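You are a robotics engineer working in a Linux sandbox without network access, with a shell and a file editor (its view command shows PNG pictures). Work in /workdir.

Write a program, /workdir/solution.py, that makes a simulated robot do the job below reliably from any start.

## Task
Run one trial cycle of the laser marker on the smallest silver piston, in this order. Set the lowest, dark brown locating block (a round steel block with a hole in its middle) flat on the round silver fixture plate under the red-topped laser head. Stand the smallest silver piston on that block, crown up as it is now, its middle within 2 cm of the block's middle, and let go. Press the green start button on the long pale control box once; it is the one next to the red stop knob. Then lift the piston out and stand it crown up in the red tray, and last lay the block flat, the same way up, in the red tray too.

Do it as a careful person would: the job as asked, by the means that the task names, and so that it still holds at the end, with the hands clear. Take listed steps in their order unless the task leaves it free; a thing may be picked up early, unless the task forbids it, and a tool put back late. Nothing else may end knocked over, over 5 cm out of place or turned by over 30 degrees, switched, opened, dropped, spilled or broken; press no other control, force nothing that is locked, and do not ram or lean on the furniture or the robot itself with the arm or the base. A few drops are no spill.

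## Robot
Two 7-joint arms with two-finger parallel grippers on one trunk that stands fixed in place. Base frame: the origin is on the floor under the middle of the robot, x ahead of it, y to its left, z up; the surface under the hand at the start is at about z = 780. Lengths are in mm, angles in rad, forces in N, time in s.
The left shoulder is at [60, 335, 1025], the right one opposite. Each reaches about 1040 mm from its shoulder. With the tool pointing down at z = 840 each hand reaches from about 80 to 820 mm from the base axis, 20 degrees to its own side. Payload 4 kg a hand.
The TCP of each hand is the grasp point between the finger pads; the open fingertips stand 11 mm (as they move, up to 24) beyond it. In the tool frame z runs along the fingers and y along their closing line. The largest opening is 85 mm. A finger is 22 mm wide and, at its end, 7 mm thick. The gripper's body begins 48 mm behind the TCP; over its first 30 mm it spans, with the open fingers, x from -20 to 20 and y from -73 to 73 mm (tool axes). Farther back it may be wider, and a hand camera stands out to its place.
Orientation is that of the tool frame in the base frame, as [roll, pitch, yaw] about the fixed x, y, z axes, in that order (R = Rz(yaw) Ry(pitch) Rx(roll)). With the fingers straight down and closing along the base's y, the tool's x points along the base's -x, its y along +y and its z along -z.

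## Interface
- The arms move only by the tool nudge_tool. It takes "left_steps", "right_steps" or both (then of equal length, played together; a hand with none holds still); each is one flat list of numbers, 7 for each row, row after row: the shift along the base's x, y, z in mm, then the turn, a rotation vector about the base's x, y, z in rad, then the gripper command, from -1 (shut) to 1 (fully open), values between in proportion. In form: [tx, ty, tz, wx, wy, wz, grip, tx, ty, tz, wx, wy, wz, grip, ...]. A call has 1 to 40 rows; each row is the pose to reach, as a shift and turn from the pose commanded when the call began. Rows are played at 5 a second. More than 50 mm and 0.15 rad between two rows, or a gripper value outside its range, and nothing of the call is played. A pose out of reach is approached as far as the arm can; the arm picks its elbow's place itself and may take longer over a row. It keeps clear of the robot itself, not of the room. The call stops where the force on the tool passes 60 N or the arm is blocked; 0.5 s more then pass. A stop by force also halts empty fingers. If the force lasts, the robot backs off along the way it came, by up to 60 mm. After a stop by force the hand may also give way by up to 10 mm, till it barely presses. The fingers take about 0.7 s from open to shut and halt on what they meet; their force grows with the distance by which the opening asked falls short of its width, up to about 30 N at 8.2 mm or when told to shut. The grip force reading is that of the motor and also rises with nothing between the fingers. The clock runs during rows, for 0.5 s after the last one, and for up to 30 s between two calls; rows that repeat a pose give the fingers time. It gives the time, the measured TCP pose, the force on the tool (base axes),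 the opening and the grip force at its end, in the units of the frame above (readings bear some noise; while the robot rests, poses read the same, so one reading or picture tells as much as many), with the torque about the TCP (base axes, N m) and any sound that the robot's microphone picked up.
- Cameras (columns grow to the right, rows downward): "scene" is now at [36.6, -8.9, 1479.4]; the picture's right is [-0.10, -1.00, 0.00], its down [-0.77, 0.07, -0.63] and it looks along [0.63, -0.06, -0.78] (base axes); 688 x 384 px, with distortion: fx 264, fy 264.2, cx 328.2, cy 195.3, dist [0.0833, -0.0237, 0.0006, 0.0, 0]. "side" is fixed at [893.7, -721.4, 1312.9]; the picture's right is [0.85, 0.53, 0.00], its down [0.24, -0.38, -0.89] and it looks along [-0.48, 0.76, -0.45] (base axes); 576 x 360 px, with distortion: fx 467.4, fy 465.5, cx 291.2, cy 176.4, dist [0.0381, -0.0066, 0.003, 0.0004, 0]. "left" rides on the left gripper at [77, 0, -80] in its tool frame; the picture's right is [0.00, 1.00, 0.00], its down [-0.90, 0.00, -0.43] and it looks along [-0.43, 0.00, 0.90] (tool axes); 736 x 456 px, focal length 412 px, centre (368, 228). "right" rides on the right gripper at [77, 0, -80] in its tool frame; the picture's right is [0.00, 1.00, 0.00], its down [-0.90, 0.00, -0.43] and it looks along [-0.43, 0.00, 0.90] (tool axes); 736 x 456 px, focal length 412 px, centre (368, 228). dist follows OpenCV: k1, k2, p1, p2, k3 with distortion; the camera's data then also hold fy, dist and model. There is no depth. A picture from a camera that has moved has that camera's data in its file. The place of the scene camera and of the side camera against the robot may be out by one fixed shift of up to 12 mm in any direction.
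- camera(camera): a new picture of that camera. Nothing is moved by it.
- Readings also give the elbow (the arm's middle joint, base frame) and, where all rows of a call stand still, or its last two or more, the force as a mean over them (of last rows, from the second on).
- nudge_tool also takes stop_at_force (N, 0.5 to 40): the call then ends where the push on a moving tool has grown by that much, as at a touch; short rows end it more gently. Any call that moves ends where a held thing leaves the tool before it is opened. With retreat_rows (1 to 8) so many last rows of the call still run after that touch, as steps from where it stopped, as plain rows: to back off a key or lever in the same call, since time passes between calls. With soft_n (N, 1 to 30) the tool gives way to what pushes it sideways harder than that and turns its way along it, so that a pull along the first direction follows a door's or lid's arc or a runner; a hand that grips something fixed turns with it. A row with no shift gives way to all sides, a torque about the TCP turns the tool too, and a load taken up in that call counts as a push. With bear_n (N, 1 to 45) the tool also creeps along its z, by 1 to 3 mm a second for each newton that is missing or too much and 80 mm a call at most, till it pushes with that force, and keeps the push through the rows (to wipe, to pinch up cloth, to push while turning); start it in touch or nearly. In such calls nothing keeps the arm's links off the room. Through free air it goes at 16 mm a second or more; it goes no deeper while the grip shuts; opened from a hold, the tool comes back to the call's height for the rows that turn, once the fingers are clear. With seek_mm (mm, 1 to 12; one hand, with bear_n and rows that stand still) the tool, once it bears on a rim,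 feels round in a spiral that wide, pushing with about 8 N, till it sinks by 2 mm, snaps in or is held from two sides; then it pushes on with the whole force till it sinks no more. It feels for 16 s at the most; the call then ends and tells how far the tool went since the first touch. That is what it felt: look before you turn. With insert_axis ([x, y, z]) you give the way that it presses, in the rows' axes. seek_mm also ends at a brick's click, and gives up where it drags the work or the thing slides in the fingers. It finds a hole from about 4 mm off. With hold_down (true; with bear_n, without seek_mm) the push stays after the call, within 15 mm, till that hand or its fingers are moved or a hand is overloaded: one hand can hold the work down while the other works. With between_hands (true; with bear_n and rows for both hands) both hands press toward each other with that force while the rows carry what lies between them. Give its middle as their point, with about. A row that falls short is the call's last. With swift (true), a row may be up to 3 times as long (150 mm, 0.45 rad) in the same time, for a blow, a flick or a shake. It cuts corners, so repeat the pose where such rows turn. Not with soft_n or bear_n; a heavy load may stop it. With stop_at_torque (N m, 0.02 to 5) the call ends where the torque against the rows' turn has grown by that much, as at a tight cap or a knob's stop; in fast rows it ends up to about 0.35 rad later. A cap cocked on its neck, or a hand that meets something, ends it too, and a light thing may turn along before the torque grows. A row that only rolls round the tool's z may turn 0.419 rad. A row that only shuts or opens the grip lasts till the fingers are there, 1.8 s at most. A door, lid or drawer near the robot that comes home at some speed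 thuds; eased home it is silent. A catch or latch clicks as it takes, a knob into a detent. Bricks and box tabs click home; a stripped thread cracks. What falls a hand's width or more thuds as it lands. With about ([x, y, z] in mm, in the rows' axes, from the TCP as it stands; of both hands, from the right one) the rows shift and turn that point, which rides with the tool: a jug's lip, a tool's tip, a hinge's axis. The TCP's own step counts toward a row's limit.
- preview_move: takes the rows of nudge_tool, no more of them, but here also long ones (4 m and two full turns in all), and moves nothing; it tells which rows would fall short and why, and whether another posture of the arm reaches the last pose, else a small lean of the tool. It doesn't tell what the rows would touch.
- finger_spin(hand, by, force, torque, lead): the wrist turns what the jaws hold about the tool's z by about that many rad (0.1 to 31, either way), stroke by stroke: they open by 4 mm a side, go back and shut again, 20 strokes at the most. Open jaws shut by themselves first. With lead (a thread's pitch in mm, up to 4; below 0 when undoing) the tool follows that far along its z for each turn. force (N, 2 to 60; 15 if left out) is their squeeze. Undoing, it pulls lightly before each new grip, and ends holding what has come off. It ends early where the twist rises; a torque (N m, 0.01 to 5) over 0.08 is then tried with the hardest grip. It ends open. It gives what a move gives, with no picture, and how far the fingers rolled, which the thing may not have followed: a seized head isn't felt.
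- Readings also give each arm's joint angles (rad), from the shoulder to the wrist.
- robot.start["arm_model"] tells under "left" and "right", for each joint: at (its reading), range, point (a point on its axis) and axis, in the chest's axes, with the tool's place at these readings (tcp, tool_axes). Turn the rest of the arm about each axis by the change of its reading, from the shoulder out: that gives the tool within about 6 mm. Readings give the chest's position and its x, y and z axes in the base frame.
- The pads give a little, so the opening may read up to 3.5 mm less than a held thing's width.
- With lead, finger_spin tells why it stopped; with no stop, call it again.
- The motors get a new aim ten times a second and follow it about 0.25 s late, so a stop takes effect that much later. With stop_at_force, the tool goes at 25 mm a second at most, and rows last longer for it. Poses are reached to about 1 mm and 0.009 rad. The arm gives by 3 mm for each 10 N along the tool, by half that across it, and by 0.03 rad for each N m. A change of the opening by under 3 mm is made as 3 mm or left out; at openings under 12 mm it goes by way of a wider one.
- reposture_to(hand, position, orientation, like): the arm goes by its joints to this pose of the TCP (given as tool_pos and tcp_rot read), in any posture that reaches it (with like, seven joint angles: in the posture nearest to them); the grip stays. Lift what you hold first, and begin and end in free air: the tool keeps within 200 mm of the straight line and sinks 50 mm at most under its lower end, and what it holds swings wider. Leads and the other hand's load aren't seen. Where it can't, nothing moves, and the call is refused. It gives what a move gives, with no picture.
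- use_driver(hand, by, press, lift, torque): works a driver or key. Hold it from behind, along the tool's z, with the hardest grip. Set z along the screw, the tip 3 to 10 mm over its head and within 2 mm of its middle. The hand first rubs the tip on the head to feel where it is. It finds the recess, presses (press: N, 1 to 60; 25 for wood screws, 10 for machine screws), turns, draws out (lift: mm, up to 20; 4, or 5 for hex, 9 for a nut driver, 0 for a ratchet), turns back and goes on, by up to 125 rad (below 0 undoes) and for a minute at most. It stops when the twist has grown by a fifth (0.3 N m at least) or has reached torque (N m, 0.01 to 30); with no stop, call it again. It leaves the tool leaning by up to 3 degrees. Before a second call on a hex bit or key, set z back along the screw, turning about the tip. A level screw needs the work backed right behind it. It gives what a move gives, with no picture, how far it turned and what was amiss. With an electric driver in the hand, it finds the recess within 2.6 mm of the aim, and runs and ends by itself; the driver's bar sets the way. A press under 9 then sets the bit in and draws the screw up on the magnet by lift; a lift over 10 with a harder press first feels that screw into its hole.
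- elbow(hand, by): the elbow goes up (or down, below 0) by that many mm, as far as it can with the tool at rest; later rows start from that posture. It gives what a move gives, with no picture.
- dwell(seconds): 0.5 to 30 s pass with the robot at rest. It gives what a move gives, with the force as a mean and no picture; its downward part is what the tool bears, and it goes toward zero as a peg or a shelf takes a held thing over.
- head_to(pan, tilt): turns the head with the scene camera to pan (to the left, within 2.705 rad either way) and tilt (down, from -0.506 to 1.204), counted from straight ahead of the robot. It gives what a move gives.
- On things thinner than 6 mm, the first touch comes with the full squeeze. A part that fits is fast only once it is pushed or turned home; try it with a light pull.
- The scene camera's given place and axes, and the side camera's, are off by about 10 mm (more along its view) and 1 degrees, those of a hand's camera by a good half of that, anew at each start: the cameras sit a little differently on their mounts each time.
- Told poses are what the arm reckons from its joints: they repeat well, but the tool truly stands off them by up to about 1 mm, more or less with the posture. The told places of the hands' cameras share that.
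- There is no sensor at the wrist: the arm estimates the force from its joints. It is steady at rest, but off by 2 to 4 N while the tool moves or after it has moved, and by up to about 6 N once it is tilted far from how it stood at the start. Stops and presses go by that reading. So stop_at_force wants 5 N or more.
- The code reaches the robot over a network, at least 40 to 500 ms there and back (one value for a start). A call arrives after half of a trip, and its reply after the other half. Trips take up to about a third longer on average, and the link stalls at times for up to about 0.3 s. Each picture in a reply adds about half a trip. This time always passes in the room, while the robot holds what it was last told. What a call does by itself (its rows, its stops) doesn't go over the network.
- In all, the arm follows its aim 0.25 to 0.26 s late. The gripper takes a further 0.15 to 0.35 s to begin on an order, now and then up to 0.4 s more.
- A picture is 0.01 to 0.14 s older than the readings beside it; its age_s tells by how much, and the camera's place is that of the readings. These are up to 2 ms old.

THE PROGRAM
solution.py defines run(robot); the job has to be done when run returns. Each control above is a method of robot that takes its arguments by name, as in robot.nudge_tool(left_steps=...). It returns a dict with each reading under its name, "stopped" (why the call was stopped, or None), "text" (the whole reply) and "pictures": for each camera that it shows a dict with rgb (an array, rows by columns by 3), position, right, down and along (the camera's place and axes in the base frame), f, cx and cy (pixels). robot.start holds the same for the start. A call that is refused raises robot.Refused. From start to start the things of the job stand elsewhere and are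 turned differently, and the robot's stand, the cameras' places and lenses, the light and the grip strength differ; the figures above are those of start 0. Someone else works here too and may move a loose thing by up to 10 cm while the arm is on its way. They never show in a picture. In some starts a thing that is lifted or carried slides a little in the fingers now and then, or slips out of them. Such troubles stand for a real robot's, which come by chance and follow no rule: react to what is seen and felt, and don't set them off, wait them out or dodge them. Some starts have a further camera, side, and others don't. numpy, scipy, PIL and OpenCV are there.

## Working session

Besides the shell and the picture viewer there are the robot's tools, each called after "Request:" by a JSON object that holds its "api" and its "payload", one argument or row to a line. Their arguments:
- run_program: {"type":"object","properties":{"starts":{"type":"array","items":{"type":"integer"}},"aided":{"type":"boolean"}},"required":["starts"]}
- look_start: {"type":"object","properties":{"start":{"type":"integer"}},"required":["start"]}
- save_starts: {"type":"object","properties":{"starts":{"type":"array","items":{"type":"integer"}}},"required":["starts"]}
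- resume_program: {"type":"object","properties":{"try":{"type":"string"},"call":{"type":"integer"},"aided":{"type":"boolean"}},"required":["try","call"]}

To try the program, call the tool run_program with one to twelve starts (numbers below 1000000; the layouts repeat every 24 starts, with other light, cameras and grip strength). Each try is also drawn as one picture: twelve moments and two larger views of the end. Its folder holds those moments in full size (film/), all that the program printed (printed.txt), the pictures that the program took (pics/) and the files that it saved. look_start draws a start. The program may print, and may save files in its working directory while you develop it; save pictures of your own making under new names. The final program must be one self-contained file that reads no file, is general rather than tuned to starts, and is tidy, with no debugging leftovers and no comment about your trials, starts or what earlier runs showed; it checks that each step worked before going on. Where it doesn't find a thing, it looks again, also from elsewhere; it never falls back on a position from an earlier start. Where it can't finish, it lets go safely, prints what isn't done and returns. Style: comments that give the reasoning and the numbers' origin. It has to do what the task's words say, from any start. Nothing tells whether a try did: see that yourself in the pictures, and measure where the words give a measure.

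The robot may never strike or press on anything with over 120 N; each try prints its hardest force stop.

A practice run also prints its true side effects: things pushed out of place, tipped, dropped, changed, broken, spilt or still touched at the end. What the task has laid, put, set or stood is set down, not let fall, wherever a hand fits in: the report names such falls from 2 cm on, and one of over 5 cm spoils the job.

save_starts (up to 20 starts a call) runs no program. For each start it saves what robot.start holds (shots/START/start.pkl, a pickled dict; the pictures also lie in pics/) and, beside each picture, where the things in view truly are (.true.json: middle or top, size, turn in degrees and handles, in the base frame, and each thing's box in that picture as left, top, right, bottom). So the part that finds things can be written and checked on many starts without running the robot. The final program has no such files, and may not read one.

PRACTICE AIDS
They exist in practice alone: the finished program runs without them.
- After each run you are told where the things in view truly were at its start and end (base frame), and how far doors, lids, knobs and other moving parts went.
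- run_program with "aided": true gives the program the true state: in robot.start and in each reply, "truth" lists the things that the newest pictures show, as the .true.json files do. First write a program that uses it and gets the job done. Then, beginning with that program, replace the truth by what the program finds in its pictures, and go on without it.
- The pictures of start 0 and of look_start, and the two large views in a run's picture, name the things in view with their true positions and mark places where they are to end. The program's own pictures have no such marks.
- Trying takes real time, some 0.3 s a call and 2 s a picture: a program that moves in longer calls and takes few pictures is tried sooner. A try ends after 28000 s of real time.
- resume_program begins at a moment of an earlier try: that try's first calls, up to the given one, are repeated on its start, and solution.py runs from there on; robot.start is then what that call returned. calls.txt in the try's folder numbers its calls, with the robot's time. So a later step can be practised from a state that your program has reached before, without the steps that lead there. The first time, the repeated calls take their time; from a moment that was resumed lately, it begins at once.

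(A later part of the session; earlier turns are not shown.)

View /workdir/pics/a.png

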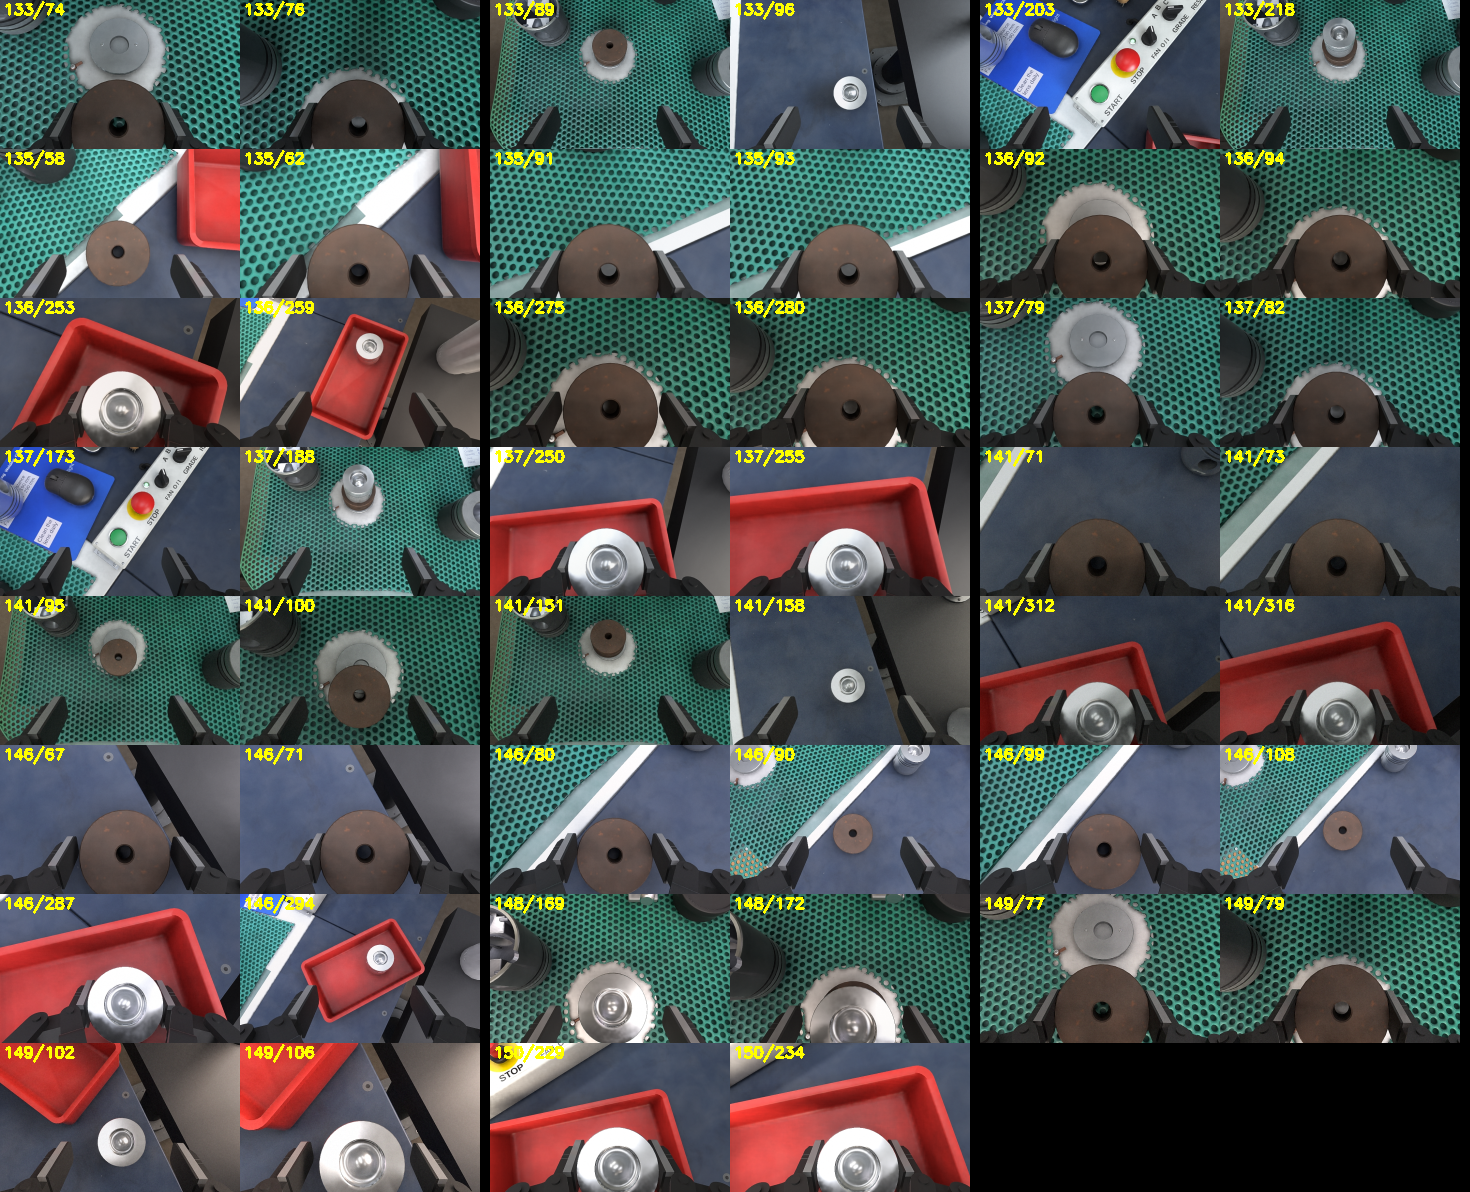

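```bash
cd /workdir && cat > t21.py <<'EOF'
import glob, cv2, numpy as np
E={'017_start133':[76,96,116,130,214],'017_start135':[59,93],'017_start136':[93,233,256,277],'017_start137':[80,188,232,252],'018_start141':[73,99,130,152,292,316],'018_start146':[70,86,104,265,290],'018_start148':[170],'018_start149':[78,104],'018_start150':[214,233]}
T=[]
for d,L in E.items():
    fs=sorted(glob.glob(f'runs/{d}/pics/*_left.png'))[1:]
    ns=[int(l.split()[0]) for l in open(f'runs/{d}/calls.txt') if l.strip().endswith('camera')]
    assert len(fs)==len(ns),(len(fs),len(ns))
    for r in L:
        i=max(k for k,n in enumerate(ns) if n<r)
        row=[]
        for k in (i,i+1):
            im=cv2.resize(cv2.imread(fs[k]),(190,118),interpolation=cv2.INTER_AREA); cv2.putText(im,f'{d[-3:]}/{ns[k]}',(3,14),0,.5,(0,255,255),2); row.append(im)
        T.append(np.hstack(row+[np.zeros((118,10,3),np.uint8)]))
while len(T)%4: T.append(np.zeros_like(T[0]))
cv2.imwrite('pics/a.png',np.vstack([np.hstack(T[i:i+4]) for i in range(0,len(T),4)]))
EOF
python t21.py
```

```text
(no output)
```

View /workdir/pics/a.png

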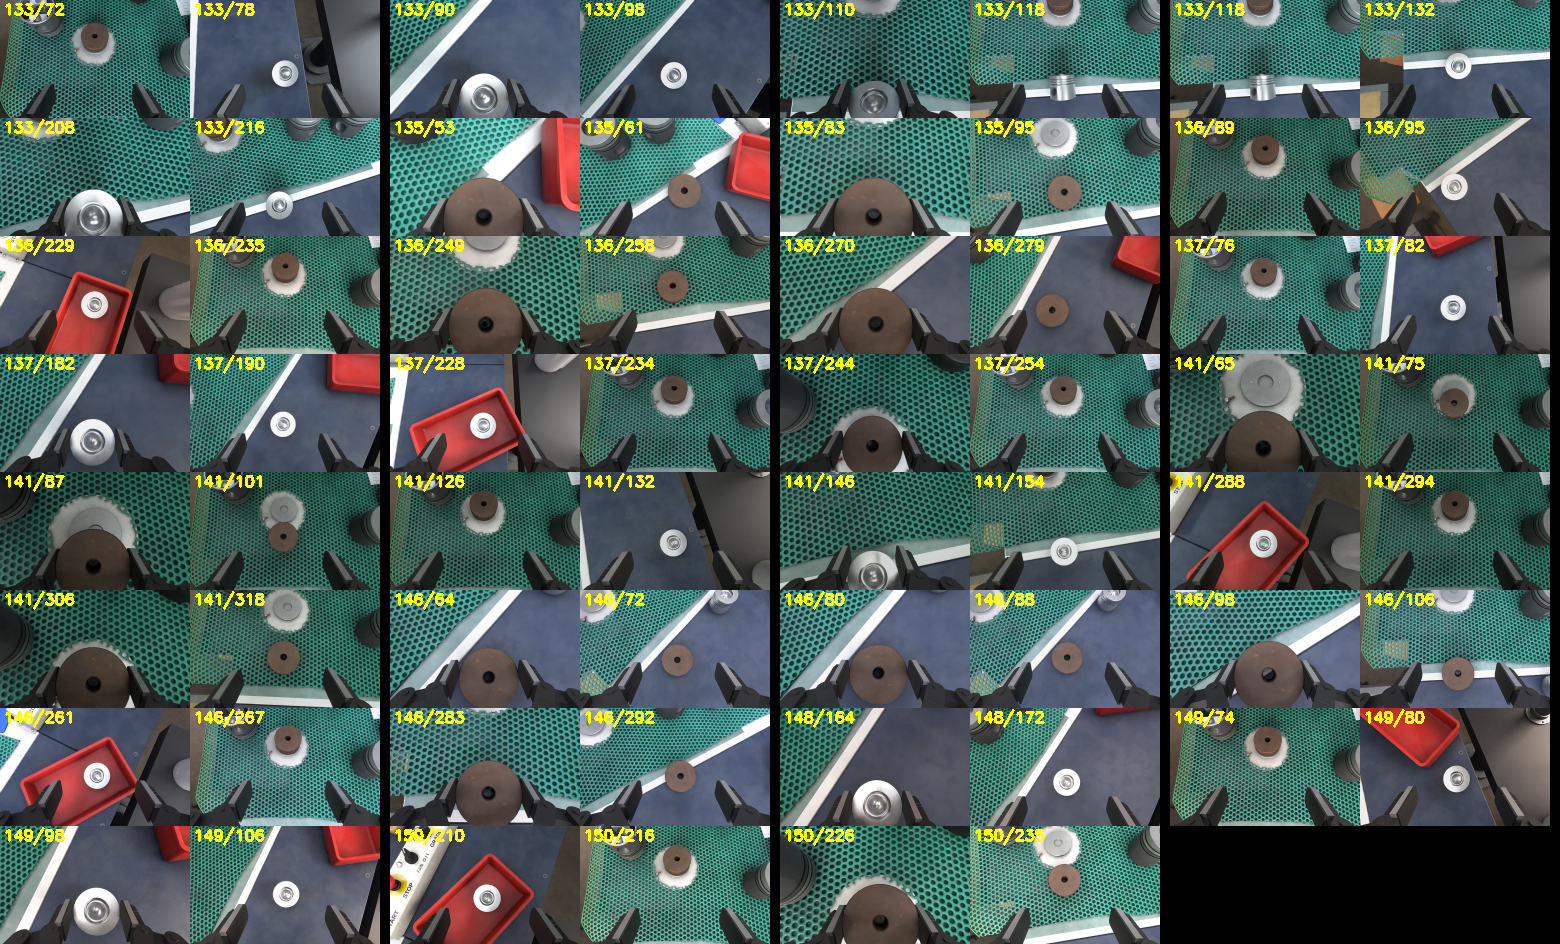

